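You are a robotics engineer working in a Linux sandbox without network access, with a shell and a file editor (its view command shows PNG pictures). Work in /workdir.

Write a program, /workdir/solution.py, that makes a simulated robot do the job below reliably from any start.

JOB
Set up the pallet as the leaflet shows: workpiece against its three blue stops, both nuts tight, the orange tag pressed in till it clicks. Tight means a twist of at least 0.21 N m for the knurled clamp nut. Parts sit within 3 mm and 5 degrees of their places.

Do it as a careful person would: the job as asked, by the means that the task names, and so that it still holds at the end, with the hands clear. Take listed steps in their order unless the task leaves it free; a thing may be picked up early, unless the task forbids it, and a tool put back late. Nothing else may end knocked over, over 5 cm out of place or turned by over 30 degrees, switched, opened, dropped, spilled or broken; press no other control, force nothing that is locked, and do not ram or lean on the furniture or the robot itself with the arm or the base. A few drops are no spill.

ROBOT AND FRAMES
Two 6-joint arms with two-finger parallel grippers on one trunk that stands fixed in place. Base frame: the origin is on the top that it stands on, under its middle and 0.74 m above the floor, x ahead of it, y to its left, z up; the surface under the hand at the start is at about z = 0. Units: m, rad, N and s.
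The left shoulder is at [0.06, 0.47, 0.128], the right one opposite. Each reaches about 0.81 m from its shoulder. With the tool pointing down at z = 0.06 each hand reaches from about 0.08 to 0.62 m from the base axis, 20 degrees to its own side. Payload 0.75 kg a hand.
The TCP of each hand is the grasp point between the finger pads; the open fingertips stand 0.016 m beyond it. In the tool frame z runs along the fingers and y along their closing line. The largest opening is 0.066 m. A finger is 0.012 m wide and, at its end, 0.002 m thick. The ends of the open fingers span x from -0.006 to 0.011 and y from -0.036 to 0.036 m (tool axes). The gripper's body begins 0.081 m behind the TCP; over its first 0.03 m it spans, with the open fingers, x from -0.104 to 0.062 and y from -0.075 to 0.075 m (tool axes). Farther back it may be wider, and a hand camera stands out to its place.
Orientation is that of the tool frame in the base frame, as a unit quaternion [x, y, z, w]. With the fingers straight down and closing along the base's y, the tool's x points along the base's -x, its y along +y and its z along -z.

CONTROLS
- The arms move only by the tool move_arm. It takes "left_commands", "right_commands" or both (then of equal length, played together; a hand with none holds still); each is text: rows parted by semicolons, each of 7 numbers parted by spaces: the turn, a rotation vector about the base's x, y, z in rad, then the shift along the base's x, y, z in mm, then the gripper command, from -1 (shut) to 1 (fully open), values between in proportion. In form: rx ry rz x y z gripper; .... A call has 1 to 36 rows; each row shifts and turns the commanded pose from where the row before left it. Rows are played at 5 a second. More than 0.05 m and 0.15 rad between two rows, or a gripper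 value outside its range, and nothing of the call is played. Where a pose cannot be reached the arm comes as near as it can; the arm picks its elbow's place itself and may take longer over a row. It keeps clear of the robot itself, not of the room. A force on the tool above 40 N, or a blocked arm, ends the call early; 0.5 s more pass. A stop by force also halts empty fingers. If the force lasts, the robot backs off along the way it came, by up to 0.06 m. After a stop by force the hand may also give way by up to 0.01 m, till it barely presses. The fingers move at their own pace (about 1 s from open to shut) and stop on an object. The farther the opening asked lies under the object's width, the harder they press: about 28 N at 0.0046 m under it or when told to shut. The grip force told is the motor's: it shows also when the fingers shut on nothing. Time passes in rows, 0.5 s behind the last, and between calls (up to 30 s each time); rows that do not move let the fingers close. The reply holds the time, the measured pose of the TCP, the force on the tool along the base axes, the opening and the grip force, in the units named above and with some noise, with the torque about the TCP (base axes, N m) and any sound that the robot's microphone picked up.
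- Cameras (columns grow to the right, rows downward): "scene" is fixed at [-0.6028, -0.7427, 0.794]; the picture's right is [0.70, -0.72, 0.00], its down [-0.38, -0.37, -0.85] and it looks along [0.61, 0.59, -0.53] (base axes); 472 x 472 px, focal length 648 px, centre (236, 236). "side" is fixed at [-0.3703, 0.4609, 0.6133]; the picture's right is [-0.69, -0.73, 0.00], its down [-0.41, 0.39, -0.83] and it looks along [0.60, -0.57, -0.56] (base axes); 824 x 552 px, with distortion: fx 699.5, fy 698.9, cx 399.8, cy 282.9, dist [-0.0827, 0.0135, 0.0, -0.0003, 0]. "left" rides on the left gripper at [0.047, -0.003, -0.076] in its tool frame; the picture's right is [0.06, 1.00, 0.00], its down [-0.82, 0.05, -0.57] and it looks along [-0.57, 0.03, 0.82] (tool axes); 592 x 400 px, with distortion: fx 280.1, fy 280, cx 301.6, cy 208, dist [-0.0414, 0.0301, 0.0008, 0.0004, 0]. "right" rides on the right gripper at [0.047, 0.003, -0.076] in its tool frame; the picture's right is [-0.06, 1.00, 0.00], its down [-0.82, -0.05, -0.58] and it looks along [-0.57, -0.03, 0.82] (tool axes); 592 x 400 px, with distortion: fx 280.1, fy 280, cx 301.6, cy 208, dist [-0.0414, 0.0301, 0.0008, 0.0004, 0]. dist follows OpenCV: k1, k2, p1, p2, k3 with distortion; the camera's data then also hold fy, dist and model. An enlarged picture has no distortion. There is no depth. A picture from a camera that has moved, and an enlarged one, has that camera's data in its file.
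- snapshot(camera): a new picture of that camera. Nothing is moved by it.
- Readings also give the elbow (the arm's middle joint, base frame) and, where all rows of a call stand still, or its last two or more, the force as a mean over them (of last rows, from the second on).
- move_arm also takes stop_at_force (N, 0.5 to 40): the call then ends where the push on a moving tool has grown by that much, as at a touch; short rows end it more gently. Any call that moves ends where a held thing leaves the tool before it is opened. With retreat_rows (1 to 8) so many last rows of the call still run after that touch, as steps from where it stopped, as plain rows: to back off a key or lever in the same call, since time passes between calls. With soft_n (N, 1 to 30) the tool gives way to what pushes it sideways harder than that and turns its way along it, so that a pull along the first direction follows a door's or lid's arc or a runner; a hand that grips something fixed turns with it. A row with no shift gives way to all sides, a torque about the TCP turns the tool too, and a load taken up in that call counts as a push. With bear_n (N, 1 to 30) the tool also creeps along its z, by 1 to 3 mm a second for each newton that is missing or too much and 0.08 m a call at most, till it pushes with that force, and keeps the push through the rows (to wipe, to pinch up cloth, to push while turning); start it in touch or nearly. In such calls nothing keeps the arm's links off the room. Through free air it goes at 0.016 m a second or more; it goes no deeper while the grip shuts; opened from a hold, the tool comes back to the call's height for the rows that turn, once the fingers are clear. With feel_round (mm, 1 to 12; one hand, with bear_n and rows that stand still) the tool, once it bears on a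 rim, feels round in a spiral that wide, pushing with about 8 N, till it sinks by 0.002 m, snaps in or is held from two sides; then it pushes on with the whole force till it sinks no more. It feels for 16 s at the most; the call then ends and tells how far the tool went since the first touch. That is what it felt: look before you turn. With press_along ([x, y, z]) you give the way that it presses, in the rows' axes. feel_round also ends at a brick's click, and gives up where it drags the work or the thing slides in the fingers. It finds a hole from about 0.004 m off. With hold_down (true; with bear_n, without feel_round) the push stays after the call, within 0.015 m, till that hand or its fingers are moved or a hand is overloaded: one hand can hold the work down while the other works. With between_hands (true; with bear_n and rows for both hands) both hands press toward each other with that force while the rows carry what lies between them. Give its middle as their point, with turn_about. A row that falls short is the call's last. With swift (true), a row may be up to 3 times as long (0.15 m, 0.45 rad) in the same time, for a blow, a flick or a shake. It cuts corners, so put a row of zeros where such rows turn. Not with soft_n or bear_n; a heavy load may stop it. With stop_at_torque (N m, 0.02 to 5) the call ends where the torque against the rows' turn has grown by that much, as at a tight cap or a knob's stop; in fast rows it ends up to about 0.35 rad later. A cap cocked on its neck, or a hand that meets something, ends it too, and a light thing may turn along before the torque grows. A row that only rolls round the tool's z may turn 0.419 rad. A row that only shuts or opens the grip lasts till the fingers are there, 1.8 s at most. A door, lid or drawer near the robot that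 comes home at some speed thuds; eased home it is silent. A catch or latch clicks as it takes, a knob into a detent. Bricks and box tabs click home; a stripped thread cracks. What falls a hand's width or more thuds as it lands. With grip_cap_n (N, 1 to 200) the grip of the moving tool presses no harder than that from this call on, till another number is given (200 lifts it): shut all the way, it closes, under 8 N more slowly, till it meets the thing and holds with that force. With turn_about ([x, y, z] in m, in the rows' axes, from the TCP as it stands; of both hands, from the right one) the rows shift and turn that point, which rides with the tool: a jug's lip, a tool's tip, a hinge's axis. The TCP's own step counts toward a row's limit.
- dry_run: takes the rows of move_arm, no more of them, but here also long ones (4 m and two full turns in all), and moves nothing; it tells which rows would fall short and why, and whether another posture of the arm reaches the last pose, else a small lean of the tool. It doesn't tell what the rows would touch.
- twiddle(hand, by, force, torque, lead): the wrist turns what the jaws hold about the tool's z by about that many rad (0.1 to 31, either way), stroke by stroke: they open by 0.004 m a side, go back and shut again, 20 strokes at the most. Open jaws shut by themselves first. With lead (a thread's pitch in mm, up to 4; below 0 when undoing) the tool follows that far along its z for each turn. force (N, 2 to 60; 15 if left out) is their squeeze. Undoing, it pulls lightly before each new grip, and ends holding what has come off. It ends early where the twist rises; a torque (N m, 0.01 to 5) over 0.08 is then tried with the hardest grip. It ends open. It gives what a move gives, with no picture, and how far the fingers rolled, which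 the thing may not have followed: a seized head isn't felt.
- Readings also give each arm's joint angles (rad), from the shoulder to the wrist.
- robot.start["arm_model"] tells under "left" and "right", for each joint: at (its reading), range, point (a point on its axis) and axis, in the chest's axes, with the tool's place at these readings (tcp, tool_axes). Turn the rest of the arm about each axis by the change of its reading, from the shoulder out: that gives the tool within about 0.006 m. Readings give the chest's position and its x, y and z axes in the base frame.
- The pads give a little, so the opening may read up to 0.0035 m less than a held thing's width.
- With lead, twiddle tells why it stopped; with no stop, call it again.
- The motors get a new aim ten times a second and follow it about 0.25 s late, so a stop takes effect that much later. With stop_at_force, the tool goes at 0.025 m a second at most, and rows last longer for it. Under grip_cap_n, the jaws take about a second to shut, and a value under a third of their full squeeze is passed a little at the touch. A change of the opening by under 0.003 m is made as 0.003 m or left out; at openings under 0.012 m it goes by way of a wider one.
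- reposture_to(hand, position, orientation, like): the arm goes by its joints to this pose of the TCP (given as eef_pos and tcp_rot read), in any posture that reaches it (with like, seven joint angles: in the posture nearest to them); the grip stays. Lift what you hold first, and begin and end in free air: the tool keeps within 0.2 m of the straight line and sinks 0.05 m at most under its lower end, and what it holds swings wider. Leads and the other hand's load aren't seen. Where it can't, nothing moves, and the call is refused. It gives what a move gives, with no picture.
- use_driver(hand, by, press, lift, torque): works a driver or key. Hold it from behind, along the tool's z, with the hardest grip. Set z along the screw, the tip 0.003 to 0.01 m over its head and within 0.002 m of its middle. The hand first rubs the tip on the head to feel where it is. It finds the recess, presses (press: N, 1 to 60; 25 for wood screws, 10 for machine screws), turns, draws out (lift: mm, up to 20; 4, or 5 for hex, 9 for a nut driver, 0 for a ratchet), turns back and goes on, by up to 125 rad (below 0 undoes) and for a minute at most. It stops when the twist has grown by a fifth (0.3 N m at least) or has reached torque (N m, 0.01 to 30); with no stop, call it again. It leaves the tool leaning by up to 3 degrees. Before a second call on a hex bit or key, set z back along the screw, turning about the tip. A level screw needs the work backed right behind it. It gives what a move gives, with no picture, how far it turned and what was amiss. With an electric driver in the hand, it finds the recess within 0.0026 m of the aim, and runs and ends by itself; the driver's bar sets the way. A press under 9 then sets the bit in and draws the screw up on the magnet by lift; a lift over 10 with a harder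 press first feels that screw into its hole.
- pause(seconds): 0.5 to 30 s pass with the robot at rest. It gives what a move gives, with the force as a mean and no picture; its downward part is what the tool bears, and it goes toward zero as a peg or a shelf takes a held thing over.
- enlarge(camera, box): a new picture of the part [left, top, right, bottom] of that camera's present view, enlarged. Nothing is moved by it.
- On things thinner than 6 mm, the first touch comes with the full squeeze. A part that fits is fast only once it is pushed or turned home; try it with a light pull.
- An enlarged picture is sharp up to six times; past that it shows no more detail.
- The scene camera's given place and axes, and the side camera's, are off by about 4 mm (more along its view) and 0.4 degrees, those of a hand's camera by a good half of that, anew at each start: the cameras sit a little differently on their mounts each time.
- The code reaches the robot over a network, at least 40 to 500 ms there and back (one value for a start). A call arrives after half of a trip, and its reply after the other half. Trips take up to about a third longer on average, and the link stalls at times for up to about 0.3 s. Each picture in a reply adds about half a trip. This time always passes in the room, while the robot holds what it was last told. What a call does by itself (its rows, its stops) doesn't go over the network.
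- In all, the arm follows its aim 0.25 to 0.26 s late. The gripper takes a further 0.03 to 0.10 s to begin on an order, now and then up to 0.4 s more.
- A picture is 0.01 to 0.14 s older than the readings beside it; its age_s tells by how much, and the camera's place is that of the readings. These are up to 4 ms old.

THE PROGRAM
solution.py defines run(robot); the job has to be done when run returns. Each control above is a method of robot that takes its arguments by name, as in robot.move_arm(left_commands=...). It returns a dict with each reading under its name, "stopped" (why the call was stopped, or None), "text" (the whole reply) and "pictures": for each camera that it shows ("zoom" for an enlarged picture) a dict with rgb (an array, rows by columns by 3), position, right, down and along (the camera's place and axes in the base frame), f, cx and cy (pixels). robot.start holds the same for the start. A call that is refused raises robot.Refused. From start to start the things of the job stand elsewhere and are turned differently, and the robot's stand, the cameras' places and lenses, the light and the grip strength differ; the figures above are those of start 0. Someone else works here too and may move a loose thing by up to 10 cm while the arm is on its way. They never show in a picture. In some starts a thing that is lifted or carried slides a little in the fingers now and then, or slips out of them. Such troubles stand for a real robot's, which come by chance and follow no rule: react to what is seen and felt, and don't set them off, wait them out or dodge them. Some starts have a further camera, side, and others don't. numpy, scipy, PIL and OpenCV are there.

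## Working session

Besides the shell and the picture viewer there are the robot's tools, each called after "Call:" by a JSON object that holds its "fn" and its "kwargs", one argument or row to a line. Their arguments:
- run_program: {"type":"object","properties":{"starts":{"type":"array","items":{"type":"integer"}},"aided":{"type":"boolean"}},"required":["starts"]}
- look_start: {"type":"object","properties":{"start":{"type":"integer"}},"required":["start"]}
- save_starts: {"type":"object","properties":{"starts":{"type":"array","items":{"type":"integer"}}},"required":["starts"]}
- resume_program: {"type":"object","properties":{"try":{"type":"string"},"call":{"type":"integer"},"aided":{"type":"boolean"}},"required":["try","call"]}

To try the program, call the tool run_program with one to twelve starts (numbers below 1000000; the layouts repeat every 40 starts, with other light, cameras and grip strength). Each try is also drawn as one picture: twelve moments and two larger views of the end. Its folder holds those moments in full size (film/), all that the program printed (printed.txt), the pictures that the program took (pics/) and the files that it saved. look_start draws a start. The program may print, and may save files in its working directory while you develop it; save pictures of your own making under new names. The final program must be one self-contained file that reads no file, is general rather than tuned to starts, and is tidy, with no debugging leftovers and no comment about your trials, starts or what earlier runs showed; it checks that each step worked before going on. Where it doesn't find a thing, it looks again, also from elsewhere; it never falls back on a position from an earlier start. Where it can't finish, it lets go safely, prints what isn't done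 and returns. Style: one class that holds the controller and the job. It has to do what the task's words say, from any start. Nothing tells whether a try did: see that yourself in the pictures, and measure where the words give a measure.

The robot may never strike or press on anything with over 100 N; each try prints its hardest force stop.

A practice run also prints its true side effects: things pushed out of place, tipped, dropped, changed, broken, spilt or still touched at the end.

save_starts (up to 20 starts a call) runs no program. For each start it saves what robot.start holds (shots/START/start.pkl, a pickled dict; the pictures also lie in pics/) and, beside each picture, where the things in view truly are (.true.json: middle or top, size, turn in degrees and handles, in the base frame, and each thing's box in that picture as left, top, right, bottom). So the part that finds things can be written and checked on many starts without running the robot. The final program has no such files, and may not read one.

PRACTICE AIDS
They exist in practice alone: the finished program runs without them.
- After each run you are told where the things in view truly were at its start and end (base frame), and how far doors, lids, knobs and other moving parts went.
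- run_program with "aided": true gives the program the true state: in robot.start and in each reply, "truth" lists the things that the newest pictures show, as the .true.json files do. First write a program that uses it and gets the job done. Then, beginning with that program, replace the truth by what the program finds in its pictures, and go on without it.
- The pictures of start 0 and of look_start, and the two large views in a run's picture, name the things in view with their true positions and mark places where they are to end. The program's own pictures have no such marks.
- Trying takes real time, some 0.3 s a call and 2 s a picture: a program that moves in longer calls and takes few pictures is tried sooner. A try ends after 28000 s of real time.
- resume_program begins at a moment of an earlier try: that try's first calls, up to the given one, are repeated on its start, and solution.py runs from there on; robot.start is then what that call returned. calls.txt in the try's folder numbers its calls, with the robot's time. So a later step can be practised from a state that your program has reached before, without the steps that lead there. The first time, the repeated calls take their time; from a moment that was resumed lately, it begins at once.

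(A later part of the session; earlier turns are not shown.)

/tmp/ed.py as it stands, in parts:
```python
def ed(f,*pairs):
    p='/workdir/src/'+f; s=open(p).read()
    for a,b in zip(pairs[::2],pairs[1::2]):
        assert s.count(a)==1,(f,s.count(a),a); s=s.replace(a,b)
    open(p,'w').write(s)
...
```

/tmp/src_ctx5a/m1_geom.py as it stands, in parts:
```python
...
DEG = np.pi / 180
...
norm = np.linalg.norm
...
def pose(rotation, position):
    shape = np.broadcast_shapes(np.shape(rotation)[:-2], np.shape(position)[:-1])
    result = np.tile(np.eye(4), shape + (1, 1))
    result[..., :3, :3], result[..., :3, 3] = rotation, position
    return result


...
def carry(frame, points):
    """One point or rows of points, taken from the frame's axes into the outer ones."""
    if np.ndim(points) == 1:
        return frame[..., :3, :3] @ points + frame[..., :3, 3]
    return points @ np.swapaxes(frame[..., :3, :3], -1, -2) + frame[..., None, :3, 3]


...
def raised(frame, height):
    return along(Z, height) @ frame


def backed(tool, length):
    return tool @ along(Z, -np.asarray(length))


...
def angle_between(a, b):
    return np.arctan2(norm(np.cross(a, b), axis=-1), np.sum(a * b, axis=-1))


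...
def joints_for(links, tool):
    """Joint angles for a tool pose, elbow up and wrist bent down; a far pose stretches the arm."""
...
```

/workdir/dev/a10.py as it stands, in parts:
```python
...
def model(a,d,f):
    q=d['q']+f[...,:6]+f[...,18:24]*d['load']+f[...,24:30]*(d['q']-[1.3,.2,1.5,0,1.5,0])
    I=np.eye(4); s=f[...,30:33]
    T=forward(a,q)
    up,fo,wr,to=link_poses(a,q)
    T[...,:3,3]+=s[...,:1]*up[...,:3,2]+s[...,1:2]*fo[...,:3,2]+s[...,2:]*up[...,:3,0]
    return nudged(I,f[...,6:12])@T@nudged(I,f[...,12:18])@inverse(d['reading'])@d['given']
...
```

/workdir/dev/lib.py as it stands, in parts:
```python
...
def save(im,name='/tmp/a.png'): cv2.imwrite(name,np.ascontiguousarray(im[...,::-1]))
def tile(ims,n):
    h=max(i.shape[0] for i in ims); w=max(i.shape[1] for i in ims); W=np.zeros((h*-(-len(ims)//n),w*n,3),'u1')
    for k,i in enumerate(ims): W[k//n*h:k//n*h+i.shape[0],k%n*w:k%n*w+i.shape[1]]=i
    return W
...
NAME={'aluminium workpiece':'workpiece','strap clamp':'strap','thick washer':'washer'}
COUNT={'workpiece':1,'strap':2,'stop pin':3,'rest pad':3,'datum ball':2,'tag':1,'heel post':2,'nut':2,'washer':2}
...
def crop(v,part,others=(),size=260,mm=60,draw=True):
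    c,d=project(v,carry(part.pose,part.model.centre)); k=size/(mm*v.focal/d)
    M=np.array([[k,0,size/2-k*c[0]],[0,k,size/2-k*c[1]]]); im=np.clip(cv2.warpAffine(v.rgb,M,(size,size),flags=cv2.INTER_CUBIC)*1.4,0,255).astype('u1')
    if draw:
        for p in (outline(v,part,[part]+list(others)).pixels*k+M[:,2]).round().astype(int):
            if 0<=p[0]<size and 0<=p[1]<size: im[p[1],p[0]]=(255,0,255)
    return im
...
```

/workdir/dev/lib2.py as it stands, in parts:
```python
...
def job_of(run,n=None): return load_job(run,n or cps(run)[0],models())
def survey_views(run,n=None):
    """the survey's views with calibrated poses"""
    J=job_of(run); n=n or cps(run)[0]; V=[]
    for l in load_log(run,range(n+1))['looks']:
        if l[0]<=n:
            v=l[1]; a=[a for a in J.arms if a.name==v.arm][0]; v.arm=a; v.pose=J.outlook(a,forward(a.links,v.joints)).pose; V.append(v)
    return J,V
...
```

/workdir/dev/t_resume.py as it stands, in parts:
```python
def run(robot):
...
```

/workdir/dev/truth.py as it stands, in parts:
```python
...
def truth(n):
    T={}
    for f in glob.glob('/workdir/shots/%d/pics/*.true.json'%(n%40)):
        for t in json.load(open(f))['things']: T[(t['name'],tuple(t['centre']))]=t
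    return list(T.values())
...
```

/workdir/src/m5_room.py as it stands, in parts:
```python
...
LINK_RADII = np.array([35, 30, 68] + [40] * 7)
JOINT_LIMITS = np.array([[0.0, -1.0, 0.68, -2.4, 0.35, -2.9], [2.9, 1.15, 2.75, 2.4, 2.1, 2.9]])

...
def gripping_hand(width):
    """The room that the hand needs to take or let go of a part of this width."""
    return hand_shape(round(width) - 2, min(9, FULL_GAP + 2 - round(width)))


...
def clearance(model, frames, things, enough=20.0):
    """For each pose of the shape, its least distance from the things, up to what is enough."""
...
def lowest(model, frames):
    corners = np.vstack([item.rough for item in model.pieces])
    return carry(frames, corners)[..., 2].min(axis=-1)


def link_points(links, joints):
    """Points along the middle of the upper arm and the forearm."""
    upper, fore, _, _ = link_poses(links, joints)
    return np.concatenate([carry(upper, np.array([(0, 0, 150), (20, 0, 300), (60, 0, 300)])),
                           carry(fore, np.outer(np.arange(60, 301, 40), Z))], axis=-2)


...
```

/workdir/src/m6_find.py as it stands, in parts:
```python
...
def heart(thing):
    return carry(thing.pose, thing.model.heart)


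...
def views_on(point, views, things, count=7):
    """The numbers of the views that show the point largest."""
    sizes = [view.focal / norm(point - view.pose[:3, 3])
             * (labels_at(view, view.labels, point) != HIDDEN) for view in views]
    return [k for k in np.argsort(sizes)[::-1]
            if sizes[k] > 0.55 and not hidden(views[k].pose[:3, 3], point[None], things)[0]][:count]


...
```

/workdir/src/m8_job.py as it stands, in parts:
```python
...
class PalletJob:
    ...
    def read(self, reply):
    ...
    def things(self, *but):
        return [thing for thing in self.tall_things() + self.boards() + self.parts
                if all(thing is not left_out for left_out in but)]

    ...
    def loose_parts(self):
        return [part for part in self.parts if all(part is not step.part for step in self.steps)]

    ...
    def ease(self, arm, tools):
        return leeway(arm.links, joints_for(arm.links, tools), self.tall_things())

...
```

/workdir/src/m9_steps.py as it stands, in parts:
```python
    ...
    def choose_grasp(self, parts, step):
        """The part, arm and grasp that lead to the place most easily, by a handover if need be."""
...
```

```bash
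cd /workdir; cat dev/lib.py | cut -c1-220; cat dev/truth.py; ls runs/032_start1; tail -45 runs/031_start9/trace.txt | cut -c1-200
```

```text
import glob,pickle,json,sys,time
exec(compile(''.join(open(_f).read() for _f in sorted(glob.glob('/workdir/src/m*.py'))),'/workdir/solution.py','exec'))
np.set_printoptions(precision=2,suppress=True,linewidth=200)
sys.path.insert(0,'/workdir/dev')
from truth import truth
def load_pic(path):
    c=json.load(open(path+'.json')); c['rgb']=cv2.imread(path+'.png')[...,::-1].copy(); return c
def true_pose(t,model):
    z=np.vstack([p.corners for p in model.pieces]); mid=(z.min(0)+z.max(0))/2
    return shift(np.array(t['centre'])*1000)@about(Z,t['yaw']*DEG)@about(X,t['tilt']*DEG)@shift(-mid)
def overlay(view,things,others=(),scale=1,box=None,gain=1.3):
    im=np.clip(view.rgb*gain,0,255).astype('u1'); x0,y0,x1,y1=box or (0,0,im.shape[1],im.shape[0])
    im=cv2.resize(im[y0:y1,x0:x1],None,fx=scale,fy=scale,interpolation=cv2.INTER_CUBIC)
    for t in things:
        l=outline(view,t,list(things)+list(others))
        for p in ((l.pixels-[x0,y0]+.5)*scale-.5).round().astype(int):
            if 0<=p[0]<im.shape[1] and 0<=p[1]<im.shape[0]: im[p[1],p[0]]=(255,0,255)
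    return im
def save(im,name='/tmp/a.png'): cv2.imwrite(name,np.ascontiguousarray(im[...,::-1]))
def tile(ims,n):
    h=max(i.shape[0] for i in ims); w=max(i.shape[1] for i in ims); W=np.zeros((h*-(-len(ims)//n),w*n,3),'u1')
    for k,i in enumerate(ims): W[k//n*h:k//n*h+i.shape[0],k%n*w:k%n*w+i.shape[1]]=i
    return W
PAL=np.array([(40,110,80),(220,200,150),(200,200,220),(100,100,110),(0,0,0),(0,60,255),(255,0,0),(0,255,0),(255,128,0),(150,100,0),(255,0,255),(70,0,70)],'u1')
ARMS={n:linkage(m) for n,m in(('left',-1),('right',1))}
def true_pallet(s):
    t=[t for t in truth(s) if 'pallet' in t['name']][0]
    return shift([t['centre'][0]*1000,t['centre'][1]*1000,24])@about(Z,t['yaw']*DEG)
def old_views(s,run='011'):
    L=[d for k,d in pickle.load(open('/workdir/runs/%s_start%d/log.pkl'%(run,s),'rb')) if k=='pic']; out=[]
    for h in ARMS:
        D=[d for d in L if d['h']==h]
        if not D: continue
        cast=np.median([table_colour(d['pic']['rgb'])/table_colour(d['pic']['rgb'])[1] for d in D if not d['box']],0)/TABLE_TINT*100
        for d in D:
            v=view_of(d['pic'],cast); v.d=d; v.given=v.pose; v.labels[covered(v,d['reading'],hand_shape(66).pieces[:4],.015)]=HIDDEN; out.append(v)
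    return out
NAME={'aluminium workpiece':'workpiece','strap clamp':'strap','thick washer':'washer'}
COUNT={'workpiece':1,'strap':2,'stop pin':3,'rest pad':3,'datum ball':2,'tag':1,'heel post':2,'nut':2,'washer':2}
def load_run(run,s):
    L=pickle.load(open('/workdir/runs/%s_start%d/log.pkl'%(run,s),'rb'))
    for v in L['views']:
        hid=v.labels==HIDDEN; v.rgb=v.rgb.astype('f4'); v.labels=colour_labels(v.rgb); v.labels[hid]=HIDDEN
    return L

def cal_views(s):
    D=[d for d in pickle.load(open('/workdir/dev/cal.pkl','rb')) if d['s']==s]; arms={}
    for h in ARMS:
        g=[d for d in D if d['h']==h]; lens=inverse(g[0]['reading'])@g[0]['given']
        arms[h]=Record(links=ARMS[h],lens=lens,sightings=[(joints_for(ARMS[h],d['given']@inverse(lens)),d['cam'],np.linalg.cholesky(np.linalg.inv(3*np.linalg.inv(d['I'])+np.diag([.0005**2]*3+[.3**2]*3))).T) for d in g])
    calibrate(list(arms.values()),False); V=old_views(s)
    for v in V:
        a=arms[v.d['h']]; v.pose=forward(a.links,joints_for(ARMS[v.d['h']],v.given@inverse(a.lens)))@a.links.mount@a.lens
    return V
def crop(v,part,others=(),size=260,mm=60,draw=True):
    c,d=project(v,carry(part.pose,part.model.centre)); k=size/(mm*v.focal/d)
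    M=np.array([[k,0,size/2-k*c[0]],[0,k,size/2-k*c[1]]]); im=np.clip(cv2.warpAffine(v.rgb,M,(size,size),flags=cv2.INTER_CUBIC)*1.4,0,255).astype('u1')
    if draw:
        for p in (outline(v,part,[part]+list(others)).pixels*k+M[:,2]).round().astype(int):
            if 0<=p[0]<size and 0<=p[1]<size: im[p[1],p[0]]=(255,0,255)
    return im
MODELS=None
def models():
    global MODELS
    if MODELS is None: MODELS={**part_shapes(),'pallet':pallet_shape(),**{m.name:m for m in tray_shapes()}}
    return MODELS
def load_log(run):
    L=pickle.load(open('/workdir/runs/%s/log.pkl'%run,'rb'))
    for l in L['looks']: l[1].rgb=l[1].rgb.astype('f4')
    return L
def show_looks(run,calls,n=3,scale=1,nxt=True,only=None,out='/tmp/a.png'):
    """looks at these call numbers, with the things as believed at the next look (nxt) or at this one"""
    L=load_log(run)['looks']; ims=[]
    for k,l in enumerate(L):
        if l[0] in calls:
            T=[Record(model=models()[nm],pose=p) for nm,p in l[2] if nm in models() and (only is None or nm in only)]
            im=overlay(l[1],T if only!=[] else [],gain=1.4); im=cv2.resize(im,None,fx=scale,fy=scale,interpolation=cv2.INTER_AREA); cv2.putText(im,str(l[0]),(5,20),0,.6,(255,255,0),2); ims.append(im)
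    save(tile(ims,n),out)
def show_calls(run,a,b):
    L=load_log(run)
    for k,(n,kw,r) in enumerate(L['calls'],L['base']+1):
        if a<=k<=b and 'clock' in r:
            h='left' if 'left_commands' in kw or kw.get('hand')=='left' else 'right'
            rows=np.array([x.split() for x in kw.get(h+'_commands','0 0 0 0 0 0 0').split(';')],float)
            print(k,n,h[0],len(rows),'d',rows[:,3:6].sum(0).round(1),'pos',(np.array(r[h+'_eef_pos'])*1000).round(1),'F',r[h+'_ft_force'],'gap %.1f'%(r[h+'_finger_gap']*1000),r['stopped'] or '')
def show_fit(run,calls,name,n=4,size=330,mm=60,out='/tmp/a.png',ret=False):
    """crops round the named part, drawn as believed at the next look (carried along with the tool if held)"""
    L=load_log(run)['looks']; ims=[]
    for k,l in enumerate(L):
        if l[0] in calls:
            def near(l): return min(range(len(l[2])),key=lambda i:norm(l[2][i][1][:3,3]-l[3][:3,3])+1e6*(l[2][i][0]!=name))
            i=near(l); p=l[2][i][1]
            if k+1<len(L) and len(L[k+1][2])==len(l[2]):
                p=L[k+1][2][i][1]
                if abs(L[k+1][4]-l[4])<1 and norm(inverse(l[3])@l[2][i][1]-inverse(L[k+1][3])@p)<8: p=l[3]@inverse(L[k+1][3])@p
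                elif abs(L[k+1][4]-l[4])>1: p=l[2][i][1]
            im=crop(l[1],Record(model=models()[name],pose=p),size=size,mm=mm); cv2.putText(im,str(l[0]),(5,20),0,.6,(255,255,0),2); ims.append(im)
    if ret: return ims
    save(tile(ims,n),out)
import json,glob
def truth(n):
    T={}
    for f in glob.glob('/workdir/shots/%d/pics/*.true.json'%(n%40)):
        for t in json.load(open(f))['things']: T[(t['name'],tuple(t['centre']))]=t
    return list(T.values())
if __name__=='__main__':
    for n in range(40):
        T=truth(n)
        print(n,len(T),' '.join('%s:T%d(%d,%d)'%(t['name'].split()[0],t['tilt'],t['centre'][0]*1000,t['centre'][1]*1000) for t in T if t['tilt']>3), '| W',' '.join('%d,%d,%d'%tuple(1000*c for c in t['centre']) for t in T if 'washer' in t['name']))
calls.txt
cp52.pkl
film
film.png
log.pkl
pics
printed.txt
solution.py
trace.txt
710 t1041 pallet 0.87 687 [ 0.26 -0.01 -0.09  0.09 -0.21 -0.06]
711 t1041 refit nut 0.87 0.68 109 [-0.72 -0.27 -0.01 -0.22  0.43 -0.52]
711 t1041 misfit nut [-0.73 -0.23 -0.01 -0.2   0.44 -0.52]
711 t1041 CP done nut
720 t1066 found tag [235.83  85.53  13.03] [-0.01 -0.88  0.47] 0.87 0.83
720 t1066 choice right 8.2 [[ 0.56 -0.32 -0.77] [-7.73  4.46 15.52]] [[ -0.     0.37  -0.93] [235.88  82.25  24.92]]
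723 t1075 refit tag 0.99 0.83 70 [-0.03 -0.02 -0.07 -0.04 -1.82 -0.52]
725 t1077 refit tag 1.0 0.89 68 [-0.03 -0.01 -0.04 -0.13  0.21 -0.53]
727 t1080 grip right tag 20 18.5 36.0
729 t1082 refit tag 1.0 0.87 36 [-0.2  -0.08 -0.16  0.06  1.29 -0.57]
729 t1082 hold [-3.02  0.   18.63] [ 0.63 -0.   -0.77]
729 t1082 placing right 3.5 [[-0.3   0.71  0.63] [-0.25  0.58 -0.77]]
731 t1088 refit tag 0.97 0.87 37 [ 0.09 -0.23  0.01 -0.01 -0.   -0.01]
731 t1088 hold [-3.03 -0.01 18.63] [ 0.63 -0.01 -0.77]
732 t1088 pallet 0.95 714 [ 0.13  0.01 -0.2   0.18  0.93 -0.12]
734 t1091 pallet 0.95 1037 [ 0.01 -0.15 -0.29 -0.06  0.74  0.53]
737 t1094 pallet 0.94 1018 [ 0.12 -0.15 -0.3  -0.01  0.62  0.89]
742 t1102 peck tag [-0.5  -0.23] [-0.04 -0.78 -3.55] [-1.2, 6.4, 8.1]
744 t1104 refit tag 0.94 0.87 36 [ 5.33  2.46  0.02 -0.59  1.43 -1.56]
744 t1104 hold [-2.83 -0.02 20.83] [ 0.55 -0.   -0.83]
744 t1104 CP mishap the tag won't go in
747 t1108 refit tag 0.83 0.87 36 [ 0.47  0.08 -0.01 -0.03  0.1  -0.04]
747 t1108 hold [-2.78 -0.02 20.92] [ 0.54 -0.   -0.84]
747 t1108 placing right 2.6 [[-0.33  0.77  0.54] [-0.21  0.5  -0.84]]
749 t1109 refit tag 0.86 0.86 38 [ 0.91  0.36 -0.    0.43 -0.72  4.84]
749 t1109 hold [-0.85  0.08 16.4 ] [ 0.53 -0.   -0.85]
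750 t1109 pallet 0.96 714 [ 0.13 -0.16 -0.22  0.03  0.9   0.09]
752 t1112 pallet 0.97 902 [ 0.13 -0.17 -0.29  0.02  0.72  0.46]
754 t1114 pallet 0.98 943 [ 0.22 -0.15 -0.32 -0.24  0.78  0.58]
756 t1118 peck tag [-0.47  0.14] [-1.12  0.54 -4.37] [3.2, 7.7, 2.4]
758 t1119 refit tag 0.97 0.87 35 [-0.86 -0.43 -0.01 -0.3   0.65 -4.12]
758 t1119 hold [-2.45 -0.   20.26] [ 0.54 -0.   -0.84]
758 t1119 down [0.33 0.21 4.99] 1.091040149848174 [0.0, -1.5, 2.6]
761 t1123 pallet 0.92 825 [ 1.11 -0.03 -0.37  0.05  0.73  0.31]
762 t1123 refit tag 0.97 0.89 67 [-0.78  0.1  -0.    0.19 -0.41  0.83]
762 t1123 misfit tag [-0.78  0.13 -0.01  0.18 -0.37  2.84]
764 t1126 pallet 0.97 587 [ 0.36 -0.34  0.04 -0.06  0.14 -0.4 ]
765 t1126 refit tag 0.98 0.85 68 [-0.27  0.19 -0.01 -0.02 -0.31 -0.9 ]
765 t1126 misfit tag [-0.26  0.2  -0.01 -0.02 -0.3   1.94]
769 t1133 !! heard: snap
769 t1133 press 10 [-0.14  0.07 -1.06] [-0.5, 0.0, 11.7] heard: snap
772 t1136 pallet 0.97 607 [ 0.41 -0.2  -0.03 -0.27 -0.18 -0.04]
773 t1136 refit tag 0.99 0.86 69 [-0.24  0.16 -0.    0.06 -0.03  0.49]
773 t1136 misfit tag [-0.23  0.17 -0.01  0.06 -0.03  0.49]
773 t1136 CP done tag
```

```bash
cd /workdir; cat > dev/plan.py <<'EOF'
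exec(open('/workdir/dev/lib2.py').read())
def check(run):
    J=job_of(run); J.unsearched=[]; s=int(run.split('start')[1]); T=truth(s); out=[]
    names=[p.model.name for p in J.parts]
    miss={n:c-names.count(n) for n,c in COUNT.items() if c!=names.count(n)}
    errs=[]
    for p in J.parts:
        tt=[t for t in T if NAME.get(t['name'],t['name'])==p.model.name]
        if tt:
            c=carry(p.pose,p.model.centre); t=min(tt,key=lambda t:norm(np.array(t['centre'])*1000-c))
            e=norm(np.array(t['centre'])*1000-c); tl=angle_between(p.pose[:3,2],Z)/DEG
            if e>5 or abs(tl-t['tilt'])>8: errs.append('%s e%.0f tilt %.0f/%.0f at %s'%(p.model.name,e,tl,t['tilt'],c.round()))
    print(run,'missing',miss,errs)
    for st in J.steps:
        P=[p for p in J.loose_parts() if p.model.name==st.name]
        if not P: continue
        try:
            c=J.choose_grasp(P,st); p=c.part
            tl=angle_between(p.pose[:3,2],Z)/DEG
            out.append('%s:%s%.0f%s'%(st.name.split()[-1],c.arm.name[0],c.cost,'' if tl<10 else '[T%.0f %d,%d]'%(tl,*heart(p)[:2])))
        except Mishap:
            p=P[0]; out.append('%s:NONE[T%.0f %d,%d,%d]'%(st.name,angle_between(p.pose[:3,2],Z)/DEG,*heart(p)))
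        st.part=p; p.pose=J.pallet.pose@st.place
    print('   ',' '.join(out),flush=True)
if __name__=='__main__':
    for r in sys.argv[1:]: check(r)
EOF
(python3 dev/plan.py 032_start{1,2,3,5,6,7} > /tmp/p1.txt 2>&1 & python3 dev/plan.py 032_start{8,11,12,13,17,18} > /tmp/p2.txt 2>&1; wait); cat /tmp/p1.txt /tmp/p2.txt; python3 dev/truth.py | cut -c1-170 | sed 's/| W.*//'
```

```text
032_start1 missing {} []
    pad:l6 pad:l6 rest pad:NONE[T0 136,253,17] pin:l2 pin:l3 pin:l3 ball:l11 ball:l8 post:l2 post:l12[T89 233,289] workpiece:r3 strap:r5 strap:r5 washer:r5 washer:r5 nut:r3 nut:r3 tag:r8
032_start2 missing {} ['stop pin e5 tilt 0/0 at [193. 129.  31.]', 'stop pin e5 tilt 90/90 at [240.  73.   8.]', 'stop pin e5 tilt 0/0 at [193. 222.  31.]', 'rest pad e5 tilt 0/0 at [101. 130.  22.]', 'rest pad e5 tilt 0/0 at [101. 176.  22.]', 'rest pad e5 tilt 0/0 at [117. 253.  13.]', 'datum ball e5 tilt 0/0 at [147. 175.  31.]', 'datum ball e6 tilt 0/0 at [147. 221.  31.]', 'heel post e5 tilt 0/0 at [239. 176.  39.]', 'washer e6 tilt 0/0 at [ 100. -195.   24.]']
    pad:l6 pad:l6 pad:l14 pin:l2 pin:l3 pin:l11[T90 239,66] ball:l11 ball:l8 post:l2 post:l12[T88 306,227] workpiece:r3 strap:r5 strap:r5 washer:r5 washer:r5 nut:r3 nut:r3 tag:r8
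032_start3 missing {} ['heel post e5 tilt 0/0 at [278. 139.  30.]', 'workpiece e5 tilt 0/0 at [ 258. -274.   25.]']
    pad:l6 pad:l6 pad:l9 pin:l3 pin:l4 pin:l6[T47 183,88] ball:l11 ball:l8 post:l2 post:l2 workpiece:r3 strap:r5 strap:r5 washer:r5 washer:r5 nut:r3 nut:r3 tag:l6
032_start5 missing {} ['datum ball e3 tilt 80/90 at [209.  93.   9.]']
    pad:l6 pad:l9 pad:l15[T91 45,145] pin:l2 pin:l2 pin:l2 ball:r7 datum ball:NONE[T80 205,94,8] post:l2 post:l13[T90 308,227] workpiece:r3 strap:r5 strap:r5 washer:r5 washer:r5 nut:r3 nut:r3 tag:l6
032_start6 missing {} []
    pad:l6 pad:l6 pad:l13[T180 287,57] pin:l2 pin:l2 pin:l2 ball:l11 ball:l8 post:l2 post:l4 workpiece:r3 strap:r5 strap:r5 washer:r5 washer:r6 nut:r3 nut:r3 tag:l6
032_start7 missing {} []
    pad:l6 pad:l14[T180 30,119] pad:l15[T180 33,224] pin:l2 pin:l2 pin:l16[T90 149,277] ball:l9 ball:l6 post:l2 post:l3 workpiece:r3 strap:r5 strap:r5 washer:r5 washer:r5 nut:r3 nut:r3 tag:l6
032_start8 missing {} []
    pad:l6 pad:l15[T180 77,292] pad:l15[T97 106,79] pin:l2 pin:l3 pin:l2 ball:l11 ball:l8 post:l2 post:l3 workpiece:r3 strap:r5 strap:r5 washer:r5 washer:r5 nut:r3 nut:r3 tag:r4
032_start11 missing {} ['strap e7 tilt 0/0 at [ 144. -239.   19.]', 'strap e8 tilt 0/0 at [ 184. -324.   19.]', 'washer e6 tilt 0/0 at [  75. -207.   24.]', 'workpiece e7 tilt 0/0 at [ 243. -260.   25.]', 'washer e7 tilt 0/0 at [  75. -311.   24.]']
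    pad:l6 pad:l8 pad:l14[T180 244,47] pin:l2 pin:l2 pin:l3 ball:l11 ball:l8 post:l2 post:l4 workpiece:r3 strap:r5 strap:r5 washer:r5 washer:r5 nut:r3 nut:r3 tag:l7
032_start12 missing {} []
    pad:l6 pad:l8 pad:l14[T180 29,176] pin:l2 pin:l2 pin:l11[T90 243,65] ball:l11 ball:l8 post:l2 post:l13[T90 308,205] workpiece:r3 strap:r5 strap:r5 washer:r5 washer:r5 nut:r3 nut:r3 tag:l6
032_start13 missing {} ['strap e5 tilt 0/0 at [  95. -228.   19.]', 'strap e5 tilt 0/0 at [  98. -268.   19.]', 'workpiece e5 tilt 0/0 at [ 195. -242.   25.]', 'washer e5 tilt 0/0 at [  24. -201.   24.]', 'washer e5 tilt 0/0 at [  31. -305.   24.]']
    pad:l6 pad:l6 pad:l9 pin:l2 pin:l3 pin:l11[T89 250,71] ball:l9 ball:l6 post:l2 post:l3 workpiece:r3 strap:r5 strap:r5 washer:r5 washer:r5 nut:r3 nut:r3 tag:l6
032_start17 missing {} []
    pad:l6 pad:l9 rest pad:NONE[T89 102,82,9] pin:l2 pin:l4 pin:l12[T90 249,68] ball:l11 ball:l6 post:l2 post:l4 workpiece:r3 strap:r5 strap:r5 washer:r5 washer:r5 nut:r3 nut:r3 tag:r8
032_start18 missing {} []
    pad:l6 pad:l8 pad:l13[T69 15,119] pin:l2 pin:l11[T90 237,279] pin:r12[T89 254,76] ball:l10 ball:l6 post:l2 post:l3 workpiece:r3 strap:r5 strap:r5 washer:r5 washer:r5 nut:r3 nut:r13[T90 197,-166] tag:l7
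0 16  
1 16 heel:T90(237,287) 
2 16 stop:T90(245,72) heel:T90(310,226) 
3 16 stop:T47(186,89) 
4 16 rest:T180(26,123) stop:T90(238,81) 
5 16 rest:T90(52,145) heel:T90(308,227) datum:T90(211,91) 
6 16 rest:T180(286,57) 
7 16 rest:T180(30,224) rest:T180(27,118) stop:T90(146,271) 
8 16 rest:T180(77,293) rest:T90(108,84) 
9 16  
10 16  
11 16 rest:T180(248,50) 
12 16 rest:T180(30,176) stop:T90(245,73) heel:T90(306,208) 
13 16 stop:T90(255,77) 
14 16  
15 16  
16 16  
17 16 rest:T90(99,86) stop:T90(247,75) 
18 16 rest:T67(10,118) stop:T90(235,275) stop:T90(249,83) 
19 16 heel:T90(265,282) 
20 16  
21 16 stop:T90(229,107) 
22 16 datum:T90(240,58) 
23 16 rest:T180(253,68) datum:T90(136,275) 
24 16 rest:T90(110,90) heel:T90(311,240) 
25 16 stop:T90(305,242) 
26 16 rest:T180(25,119) datum:T90(297,233) 
27 16 stop:T90(244,73) 
28 16 stop:T90(238,77) heel:T90(309,203) 
29 16 rest:T90(32,174) 
30 16 rest:T180(27,173) 
31 16 rest:T90(212,85) stop:T90(260,68) 
32 16 stop:T47(192,89) heel:T90(242,66) 
33 16 rest:T180(271,295) rest:T180(258,47) 
34 16  
35 16 rest:T90(109,84) 
36 16 rest:T90(107,87) 
37 16  
38 16 rest:T180(30,165) 
39 16 rest:T67(101,91) 
```

```bash
cd /workdir; cat > dev/e8.py <<'EOF'
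exec(open('/workdir/dev/lib2.py').read())
def top(J,p,size=380,mm=130,extra=()):
    im=np.full((size,size,3),255,'u1'); c=heart(p); k=size/mm
    def px(P): return np.c_[size/2-(P[:,1]-c[1])*k,size/2-(P[:,0]-c[0])*k].round().astype(np.int32)
    for t in list(J.things())+list(extra):
        for it in t.model.pieces:
            if t.model.name in('robot',): continue
            cv2.polylines(im,[cv2.convexHull(px(carry(t.pose,it.corners)))],True,(255,0,0) if t is p else (0,0,0),1)
    return im
if __name__=='__main__':
  ims=[];im2=[]
  for run,name,at in (('032_start1','rest pad',(136,253)),('032_start5','datum ball',(205,94)),('032_start17','rest pad',(102,82)),('030_start4','stop pin',(238,81))):
    J,V=survey_views(run); p=min(J.parts,key=lambda p:norm(heart(p)[:2]-at)); print(run,heart(p),p.pose[:3,2],lowest(p.model,p.pose))
    ims.append(top(J,p)); k=views_on(heart(p),V,J.things(p))[0]; im2.append(crop(V[k],p,J.things(p),380,110))
  save(tile(ims+im2,4))
EOF
rm -f /tmp/a.png; python3 dev/e8.py
```

```text
032_start1 [136.28 253.5   17.5 ] [0. 0. 1.] 0.0
032_start5 [205.83  94.82   8.81] [ 0.86 -0.47  0.17] 0.0
032_start17 [102.8   82.15   9.96] [ 0.71 -0.71  0.02] 0.0
030_start4 [239.84  74.06   8.11] [ 0.35 -0.93  0.01] 0.0
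```

View /tmp/a.png

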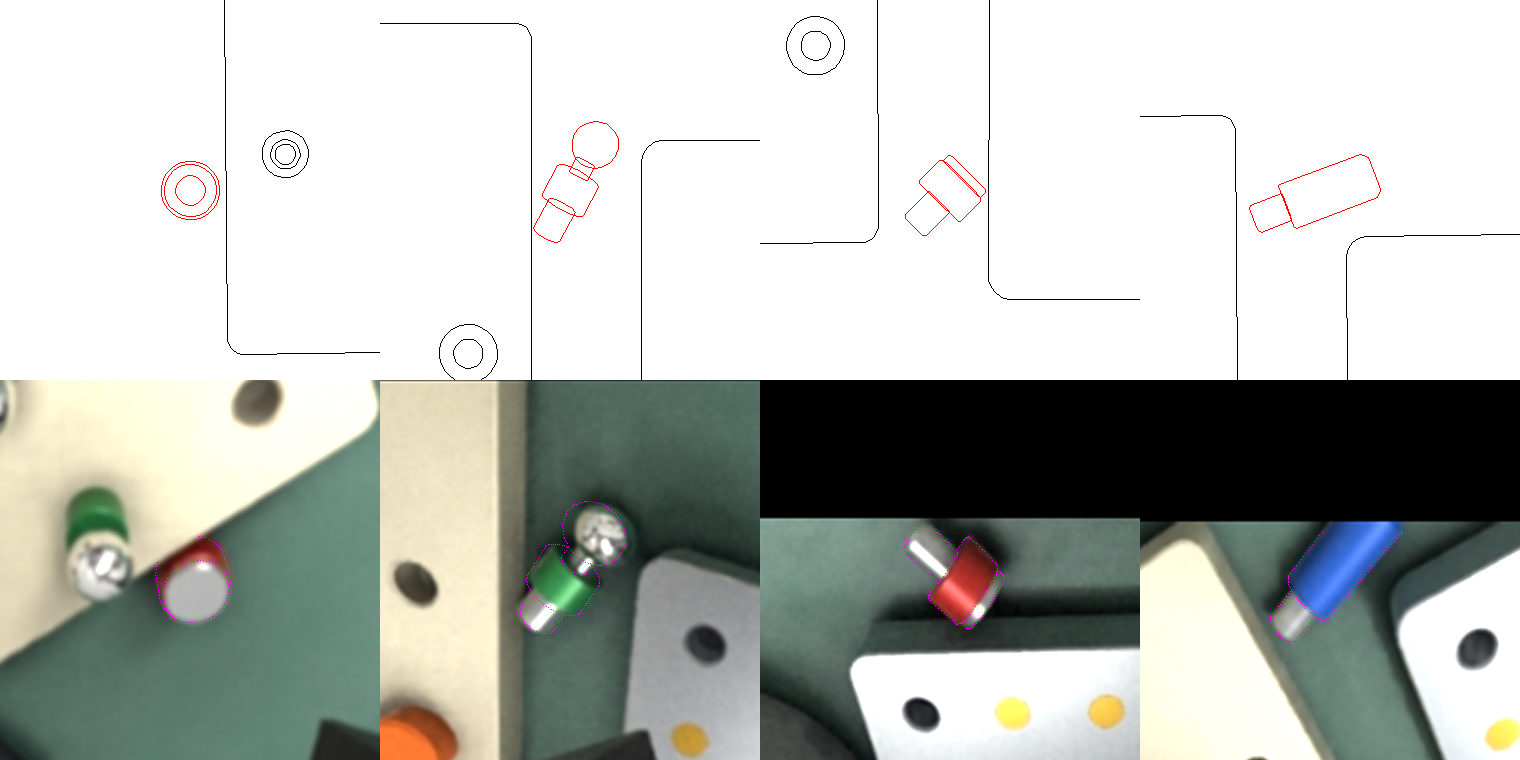

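```bash
cd /workdir; cat > dev/e9.py <<'EOF'
exec(open('/workdir/dev/lib2.py').read())
J=job_of('032_start1'); p=min(J.parts,key=lambda p:norm(heart(p)[:2]-(136,253))); g=p.model.grasps
for a in J.arms:
    T=p.pose@g.poses; ok=(angle_between(T[:,:3,2],-Z)<52*DEG)&(abs(T[:,2,1])<.35)
    room=np.where(g.widths==20,clearance(gripping_hand(20),T,J.things(p)),-1)
    e=J.ease(a,T); print(a.name,ok.sum(),(ok&(e>0)).sum(),(ok&(room>.7)).sum())
    for k in np.nonzero(ok&(room>.7))[0][::2]:
        j=joints_for(a.links,T[k]); print(T[k,:3,0],T[k,:3,2],room[k].round(1),e[k].round(2),j,link_points(a.links,j)[:3,1], J.ease(a,raised(T[k],45)).round(2), J.ease(a,backed(T[k],45)).round(2))
EOF
python3 dev/e9.py | head -50
```

```text
left 264 147 26
[ 0.14  0.63 -0.77] [-0.17 -0.75 -0.64] 3.3 -0.16 [ 0.53 -0.16  2.91  1.46  0.79 -2.62] [483.04 485.68 466.55] -0.31 -0.15
[-0.03  0.77 -0.64] [ 0.03 -0.64 -0.77] 6.2 -0.4 [ 0.91 -0.42  2.94  1.44  0.36 -2.01] [517.91 550.89 522.71] -0.76 -0.73
[ 0.19  0.85 -0.5 ] [-0.11 -0.49 -0.87] 3.7 -0.29 [ 0.9  -0.34  2.77  0.82  0.51 -1.64] [509.77 534.27 505.4 ] -0.55 -0.54
[-0.26  0.83 -0.5 ] [ 0.15 -0.48 -0.87] 2.7 -0.55 [ 1.25 -0.45  2.85  0.05  0.19 -0.15] [532.67 577.64 543.89] -0.87 -1.04
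[-0.04  0.94 -0.34] [ 0.01 -0.34 -0.94] 6.3 -0.36 [ 1.15 -0.36  2.71  0.24  0.45 -0.65] [518.46 549.25 515.58] -0.62 -0.7
[ 0.04 -0.94 -0.34] [-0.01  0.34 -0.94] 0.7 -0.06 [ 1.34  0.07  2.26 -0.13  1.12  2.96] [461.64 433.17 394.62] -0.05 -0.06
[-0.04  0.98 -0.17] [ 0.01 -0.17 -0.98] 5.3 -0.2 [ 1.22 -0.27  2.59  0.04  0.62 -0.41] [507.97 527.21 491.4 ] -0.43 -0.48
[ 0.04 -0.98 -0.17] [-0.01  0.17 -0.98] 2.8 -0.02 [ 1.31 -0.05  2.37 -0.1   0.96  2.92] [479.16 468.37 430.13] -0.01 -0.01
[-0.04  1.   -0.  ] [-0. -0. -1.] 4.5 0.01 [ 1.27 -0.16  2.47 -0.05  0.79 -0.29] [493.75 497.98 460.6 ] -0.21 -0.21
[-0.22 -0.98  0.  ] [-0. -0. -1.] 1.2 -0.01 [ 1.26 -0.17  2.49 -0.05  0.79  2.58] [495.31 501.18 463.96] -0.23 -0.23
[-0.21 -0.96  0.17] [-0.04 -0.17 -0.98] 1.4 -0.18 [ 1.17 -0.26  2.59  0.12  0.64  2.36] [506.34 524.32 489.25] -0.41 -0.45
[-0.2  -0.92  0.34] [-0.07 -0.33 -0.94] 1.3 -0.28 [ 1.04 -0.32  2.69  0.41  0.53  2.  ] [511.65 536.39 504.25] -0.53 -0.57
[-0.19 -0.85  0.5 ] [-0.11 -0.49 -0.87] 1.1 -0.28 [ 0.88 -0.34  2.78  0.83  0.51  1.47] [509.06 533.07 504.64] -0.55 -0.53
right 264 8 26
[ 0.14  0.63 -0.77] [-0.17 -0.75 -0.64] 3.3 -0.44 [ 1.43  1.32  0.24  0.11  2.47 -3.06] [-326.57 -177.4  -167.84] -0.44 -0.44
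[-0.03  0.77 -0.64] [ 0.03 -0.64 -0.77] 6.2 -0.44 [ 1.48  1.29  0.24 -0.11  2.32  2.91] [-327.09 -177.81 -167.02] -0.44 -0.44
[ 0.19  0.85 -0.5 ] [-0.11 -0.49 -0.87] 3.7 -0.44 [ 1.44  1.26  0.24  0.06  2.18 -3.09] [-328.78 -180.7  -168.92] -0.44 -0.44
[-0.26  0.83 -0.5 ] [ 0.15 -0.48 -0.87] 2.7 -0.44 [ 1.5   1.26  0.24 -0.21  2.14  2.65] [-328.   -179.08 -167.2 ] -0.44 -0.44
[-0.04  0.94 -0.34] [ 0.01 -0.34 -0.94] 6.3 -0.44 [ 1.47  1.24  0.24 -0.05  2.03  2.93] [-329.4  -181.49 -168.83] -0.44 -0.44
[ 0.04 -0.94 -0.34] [-0.01  0.34 -0.94] 0.7 -0.44 [ 1.44  1.22  0.24  0.06  1.36 -0.23] [-330.97 -184.23 -170.74] -0.44 -0.44
[-0.04  0.98 -0.17] [ 0.01 -0.17 -0.98] 5.3 -0.44 [ 1.46  1.22  0.24 -0.02  1.87  2.93] [-330.31 -183.   -169.71] -0.44 -0.44
[ 0.04 -0.98 -0.17] [-0.01  0.17 -0.98] 2.8 -0.44 [ 1.45  1.21  0.24  0.03  1.54 -0.22] [-331.16 -184.47 -170.73] -0.44 -0.44
[-0.04  1.   -0.  ] [-0. -0. -1.] 4.5 -0.44 [1.45 1.21 0.24 0.   1.71 2.93] [-330.93 -184.05 -170.39] -0.44 -0.44
[-0.22 -0.98  0.  ] [-0. -0. -1.] 1.2 -0.44 [1.45 1.21 0.24 0.   1.71 0.05] [-330.89 -183.99 -170.35] -0.44 -0.44
[-0.21 -0.96  0.17] [-0.04 -0.17 -0.98] 1.4 -0.44 [1.45 1.23 0.24 0.02 1.87 0.04] [-330.42 -183.26 -170.04] -0.44 -0.44
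[-0.2  -0.92  0.34] [-0.07 -0.33 -0.94] 1.3 -0.44 [1.44 1.24 0.24 0.04 2.03 0.05] [-329.65 -182.04 -169.49] -0.44 -0.44
[-0.19 -0.85  0.5 ] [-0.11 -0.49 -0.87] 1.1 -0.44 [1.44 1.27 0.24 0.06 2.18 0.05] [-328.67 -180.52 -168.85] -0.44 -0.44
```

```bash
cd /workdir; python3 - <<'EOF'
import pickle
d=pickle.load(open('shots/1/start.pkl','rb'))
for j in d['arm_model']['left']['joints'] if 'joints' in d['arm_model']['left'] else d['arm_model']['left']: print(j)
print(d['text'][:1500])
EOF
grep -n "joints allow" -r runs/031_start9/printed.txt | head -2; python3 - <<'EOF'
import pickle
exec(open('/workdir/dev/lib2.py').read())
L=pickle.load(open('/workdir/runs/031_start9/log.pkl','rb'))
J=np.array([r['right_joint angles'] for n,k,r in L['calls'] if 'right_joint angles' in r]); print(J.min(0),J.max(0))
print(L['calls'][40][2]['text'])
EOF
```

```text
at
range
point
axis
slides
tcp
tool_axes
clock: 0.0
left_eef_pos: [0.3451, 0.0781, 0.219]
left_tcp_rot: [0.003, 1.0, 0.004, -0.004]
left_ft_force: [-0.4, -0.1, -0.9]
left_ft_torque: [0.0, -0.01, -0.02]
left_finger_gap: 0.066
left_grip_force: 0.0
left_joint angles: [0.941, 0.48, 0.0, 0.916, 0.002, 1.756, 0.935]
left_elbow: [0.1729, 0.3151, 0.3669]
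right_eef_pos: [0.3515, -0.2259, 0.2456]
right_tcp_rot: [-0.002, 1.0, -0.006, -0.008]
right_ft_force: [0.3, -0.2, -0.2]
right_ft_torque: [-0.02, 0.01, -0.04]
right_finger_gap: 0.066
right_grip_force: 0.0
right_joint angles: [0.698, 0.086, 0.0, 1.405, 0.0, 1.67, 0.693]
right_elbow: [0.1249, -0.4151, 0.4218]
chest position: [-0.0001, 0.0002, 0.1279]
chest axes: [[1.0, -0.0004, 0.0], [0.0004, 1.0, 0.0], [0.0, 0.0, 1.0]]
[ 0.37 -0.42  0.    1.26  0.01  0.75 -2.71] [1.34 0.66 0.   2.62 0.98 1.81 2.77]
taken
```

```bash
cd /workdir; python3 - <<'EOF'
import pickle
d=pickle.load(open('shots/1/start.pkl','rb'))
print(d['arm_model']['left']['range'],d['arm_model']['right']['range'])
L=None
exec(open('/workdir/dev/lib2.py').read())
L=pickle.load(open('/workdir/runs/031_start9/log.pkl','rb'))
print([r['text'] for n,k,r in L['calls'] if n=='move_arm'][5])
EOF
grep -n "stroke\|snug\|twist\|CP\|peck\|down" runs/031_start9/trace.txt | cut -c1-170 | head -70
```

```text
[[-3.05433, 3.05433], [-1.81514, 1.22173], [0.0, 0.0], [0.03491, 3.10669], [-3.05433, 3.05433], [-1.8326, 2.19911], [-3.05433, 3.05433]] [[-3.05433, 3.05433], [-1.81514, 1.22173], [0.0, 0.0], [0.03491, 3.10669], [-3.05433, 3.05433], [-1.8326, 2.19911], [-3.05433, 3.05433]]
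clock: 722.0
left_eef_pos: [0.395, 0.3253, 0.3178]
left_tcp_rot: [0.216, 0.976, -0.017, 0.032]
left_ft_force: [0.4, -0.2, 0.5]
left_ft_torque: [-0.02, 0.0, -0.02]
left_finger_gap: 0.0338
left_grip_force: 0.1
left_joint angles: [0.394, 0.017, 0.0, 1.248, 0.023, 1.808, -0.035]
left_elbow: [0.12, 0.4452, 0.4272]
right_eef_pos: [0.2121, -0.0898, 0.1522]
right_tcp_rot: [-0.163, 0.986, 0.027, -0.007]
right_ft_force: [-0.9, -3.0, -1.6]
right_ft_torque: [0.04, -0.02, -0.01]
right_finger_gap: 0.0278
right_grip_force: 29.9
right_joint angles: [1.171, 0.168, 0.0, 1.613, 0.042, 1.325, 0.831]
right_elbow: [0.1019, -0.3701, 0.414]
right joints allow a turn about the tool's z of: [2.094, -3.84]
chest position: [0.0002, -0.0, 0.1281]
chest axes: [[1.0, 0.0, 0.0], [0.0, 1.0, 0.0], [0.0, 0.0, 1.0]]
13:488 t730 peck nut [ 0.03 -0.08] [ 0.14  0.23 -6.18] [1.3, 4.5, 1.3]
16:490 t731 down [0.35 0.38 8.78] 0.19609900291682522 [0.9, 3.0, -0.3]
20:494 t734 stroke right 5.4
24:501 t750 twist 0.06 2.696 [209.75 -94.66 107.83] [1.2, -0.1, 6.8] 28.0
28:509 t763 twist -0.0 2.703 [209.94 -94.89 107.3 ] [-1.9, -2.9, 2.0] 27.5
32:517 t776 twist 0.03 2.723 [209.65 -93.96 106.19] [1.8, 2.1, -0.6] 27.2
36:525 t788 twist 0.04 2.723 [209.45 -93.35 105.53] [1.3, 4.4, 0.1] 27.2
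40:533 t801 twist 0.03 2.752 [209.54 -93.84 104.25] [-0.6, -3.0, 2.1] 27.8
44:541 t814 twist 0.07 2.771 [209.6  -94.74 101.22] [2.8, 3.8, 0.0] 28.0
48:550 t828 twist 0.07 2.762 [209.53 -94.25 101.52] [-1.4, -3.3, 2.3] 27.2
53:558 t838 snug stopped in row 3 (right hand): the torque grew by the amount asked; the commanded pose is now the measured one
54:558 t838 twist -0.22 -2.129 [210.11 -94.19 100.73] [0.4, 0.3, 0.4] 27.2
55:559 t839 twist 0.21 -2.058 [210.04 -94.17 100.66] [-1.0, -1.3, 0.7] 27.2
56:560 t840 twist 0.31 -1.966 [209.85 -94.17 100.66] [0.6, -1.0, 1.3] 27.2
57:561 t842 twist 0.32 -1.869 [210.04 -94.17 100.66] [0.9, 0.1, -0.3] 27.5
58:562 t843 twist 0.29 -1.767 [211.4  -94.27 100.64] [1.3, -0.5, 0.6] 27.8
59:563 t844 twist 0.16 -1.663 [212.69 -94.95 100.65] [1.0, -0.4, -0.6] 27.5
60:564 t845 twist 0.18 -1.558 [213.69 -95.74 100.48] [1.7, -0.5, -0.1] 27.0
61:565 t847 twist 0.22 -1.463 [214.72 -96.63 100.82] [1.5, -1.8, 0.6] 27.0
62:566 t848 twist 0.35 -1.372 [215.62 -97.33 100.65] [1.8, -4.4, -0.6] 26.2
63:567 t849 twist 0.48 -1.275 [215.54 -98.14 100.88] [1.9, -4.6, 4.1] 26.2
67:571 t852 CP done nut
80:588 t876 peck nut [ 0.02 -0.33] [-0.23 -0.43 -2.26] [1.0, 2.3, 6.8]
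85:597 t886 peck nut [ 0.24 -0.21] [ 0.75 -1.73 -1.01] [0.3, 0.5, 8.5]
90:605 t895 peck nut [ 0.08 -0.04] [ 0.57 -0.84 -2.09] [-1.0, 2.2, 6.3]
95:613 t903 peck nut [0.11 0.18] [ 0.31 -2.32 -3.56] [-2.5, 1.8, 5.9]
98:615 t905 CP mishap the nut won't go in
107:627 t920 peck nut [ 0.15 -0.09] [-0.27  0.4  -6.29] [0.7, 3.4, 5.6]
110:629 t922 down [-0.31  0.47  8.8 ] 0.48142710480750556 [-1.3, 3.3, 0.9]
114:633 t925 stroke right 5.4
118:640 t937 twist 0.08 2.681 [149.8  -97.72 108.6 ] [1.6, -0.4, 6.1] 28.0
122:648 t950 twist 0.01 2.69 [150.17 -98.02 105.95] [0.6, -3.4, 3.4] 28.0
126:656 t963 twist 0.05 2.7 [150.36 -99.44 106.77] [0.9, 1.7, -0.2] 27.2
130:664 t975 twist 0.04 2.731 [149.73 -97.38 105.07] [1.2, -3.8, -0.3] 27.2
134:673 t990 twist 0.06 2.716 [149.5  -97.39 104.3 ] [-0.6, 3.4, -0.2] 28.0
138:681 t1002 twist 0.05 2.726 [149.91 -97.28 103.72] [-2.0, -3.0, 0.4] 28.0
142:690 t1016 twist 0.09 2.754 [149.74 -97.16 101.11] [-0.5, -3.7, 1.5] 27.2
147:700 t1029 snug stopped in row 3 (right hand): the torque grew by the amount asked; the commanded pose is now the measured one
148:700 t1029 twist -0.31 -2.122 [151.58 -97.14 101.54] [-0.2, 0.8, 0.1] 27.5
149:701 t1030 twist 0.19 -2.059 [151.19 -97.24 101.55] [1.1, 0.6, 0.9] 27.2
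150:702 t1032 twist 0.29 -1.968 [150.91 -97.14 101.46] [0.8, 0.6, 0.2] 27.2
151:703 t1033 twist 0.27 -1.864 [151.6  -97.13 101.46] [1.5, -0.2, 0.6] 27.5
152:704 t1034 twist 0.11 -1.759 [153.17 -97.63 101.36] [2.0, -0.4, -0.3] 27.5
153:705 t1036 twist 0.21 -1.665 [154.36 -97.92 101.37] [2.9, 0.4, -0.1] 27.0
154:706 t1037 twist 0.26 -1.565 [155.62 -98.73 101.26] [1.7, -0.5, 5.1] 26.7
155:707 t1038 twist 0.39 -1.472 [156.85 -99.52 101.22] [2.2, -3.7, 2.0] 26.2
159:711 t1041 CP done nut
173:742 t1102 peck tag [-0.5  -0.23] [-0.04 -0.78 -3.55] [-1.2, 6.4, 8.1]
176:744 t1104 CP mishap the tag won't go in
185:756 t1118 peck tag [-0.47  0.14] [-1.12  0.54 -4.37] [3.2, 7.7, 2.4]
188:758 t1119 down [0.33 0.21 4.99] 1.091040149848174 [0.0, -1.5, 2.6]
200:773 t1136 CP done tag
```

```bash
cd /workdir; cp -r src /tmp/src_ctx6a; cat dev/ed.py; python3 - <<'EOF'
exec(open('dev/ed.py').read())
ed('src/m5_room.py' if 'JOINT_LIMITS' in open('src/m5_room.py').read() else 'src/m4_sight.py',
 "0.35, -2.9], [2.9, 1.15, 2.75, 2.4, 2.1, 2.9]])","0.35, -2.98], [2.9, 1.15, 2.75, 2.4, 2.1, 2.98]])")
EOF
grep -n JOINT_LIMITS src/*.py | head -3
python3 - <<'EOF'
import pickle,glob
exec(open('/workdir/dev/lib2.py').read())
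for f in sorted(glob.glob('/workdir/runs/0[123]*/log.pkl')):
    try:
        L=pickle.load(open(f,'rb')); C=[c[2] for c in L['calls'] if isinstance(c[2],dict) and 'left_grip_force' in c[2]]
        g=[max(c[h+'_grip_force'] for c in C) for h in('left','right')]
        if max(g)>5: print(f.split('/')[3],g,end='; ')
    except Exception as e: pass
EOF
```

```text
def ed(f,*pairs):
    p='/workdir/src/'+f; s=open(p).read()
    for a,b in zip(pairs[::2],pairs[1::2]):
        assert s.count(a)==1,(f,s.count(a),a); s=s.replace(a,b)
    open(p,'w').write(s)
def cut(f,start,end,new):
    p='/workdir/src/'+f; s=open(p).read(); assert s.count(start)==1,(start,s.count(start)); a=s.index(start); b=s.index(end,a+1) if end else len(s)
    open(p,'w').write(s[:a]+new+s[b:])
src/m5_room.py:8:JOINT_LIMITS = np.array([[0.0, -1.0, 0.68, -2.4, 0.35, -2.9], [2.9, 1.15, 2.75, 2.4, 2.1, 2.9]])
src/m5_room.py:117:    return np.minimum(np.minimum(joints - JOINT_LIMITS[0], JOINT_LIMITS[1] - joints).min(axis=-1),
015_start0 [28.6, 0.2]; 015_start10 [24.6, 0.2]; 017_start10 [23.8, 0.1]; 018_start0 [28.7, 0.2]; 018_start10 [24.8, 24.4]; 018_start15 [29.7, 29.3]; 019_start15 [0.2, 29.4]; 020_start15 [0.0, 28.9]; 021_start15 [0.2, 29.7]; 023_start15 [0.1, 29.4]; 024_start15 [0.2, 29.5]; 025_start15 [0.2, 29.5]; 026_start15 [0.2, 29.6]; 028_start15 [0.1, 28.9]; 029_start15 [0.2, 29.7]; 030_start10 [24.7, 24.6]; 030_start4 [33.7, 33.5]; 030_start9 [30.8, 30.7]; 031_start9 [0.2, 30.7]; Traceback (most recent call last):
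  File "<stdin>", line 2, in <module>
  File "<string>", line 2, in ed
FileNotFoundError: [Errno 2] No such file or directory: '/workdir/src/src/m5_room.py'
```

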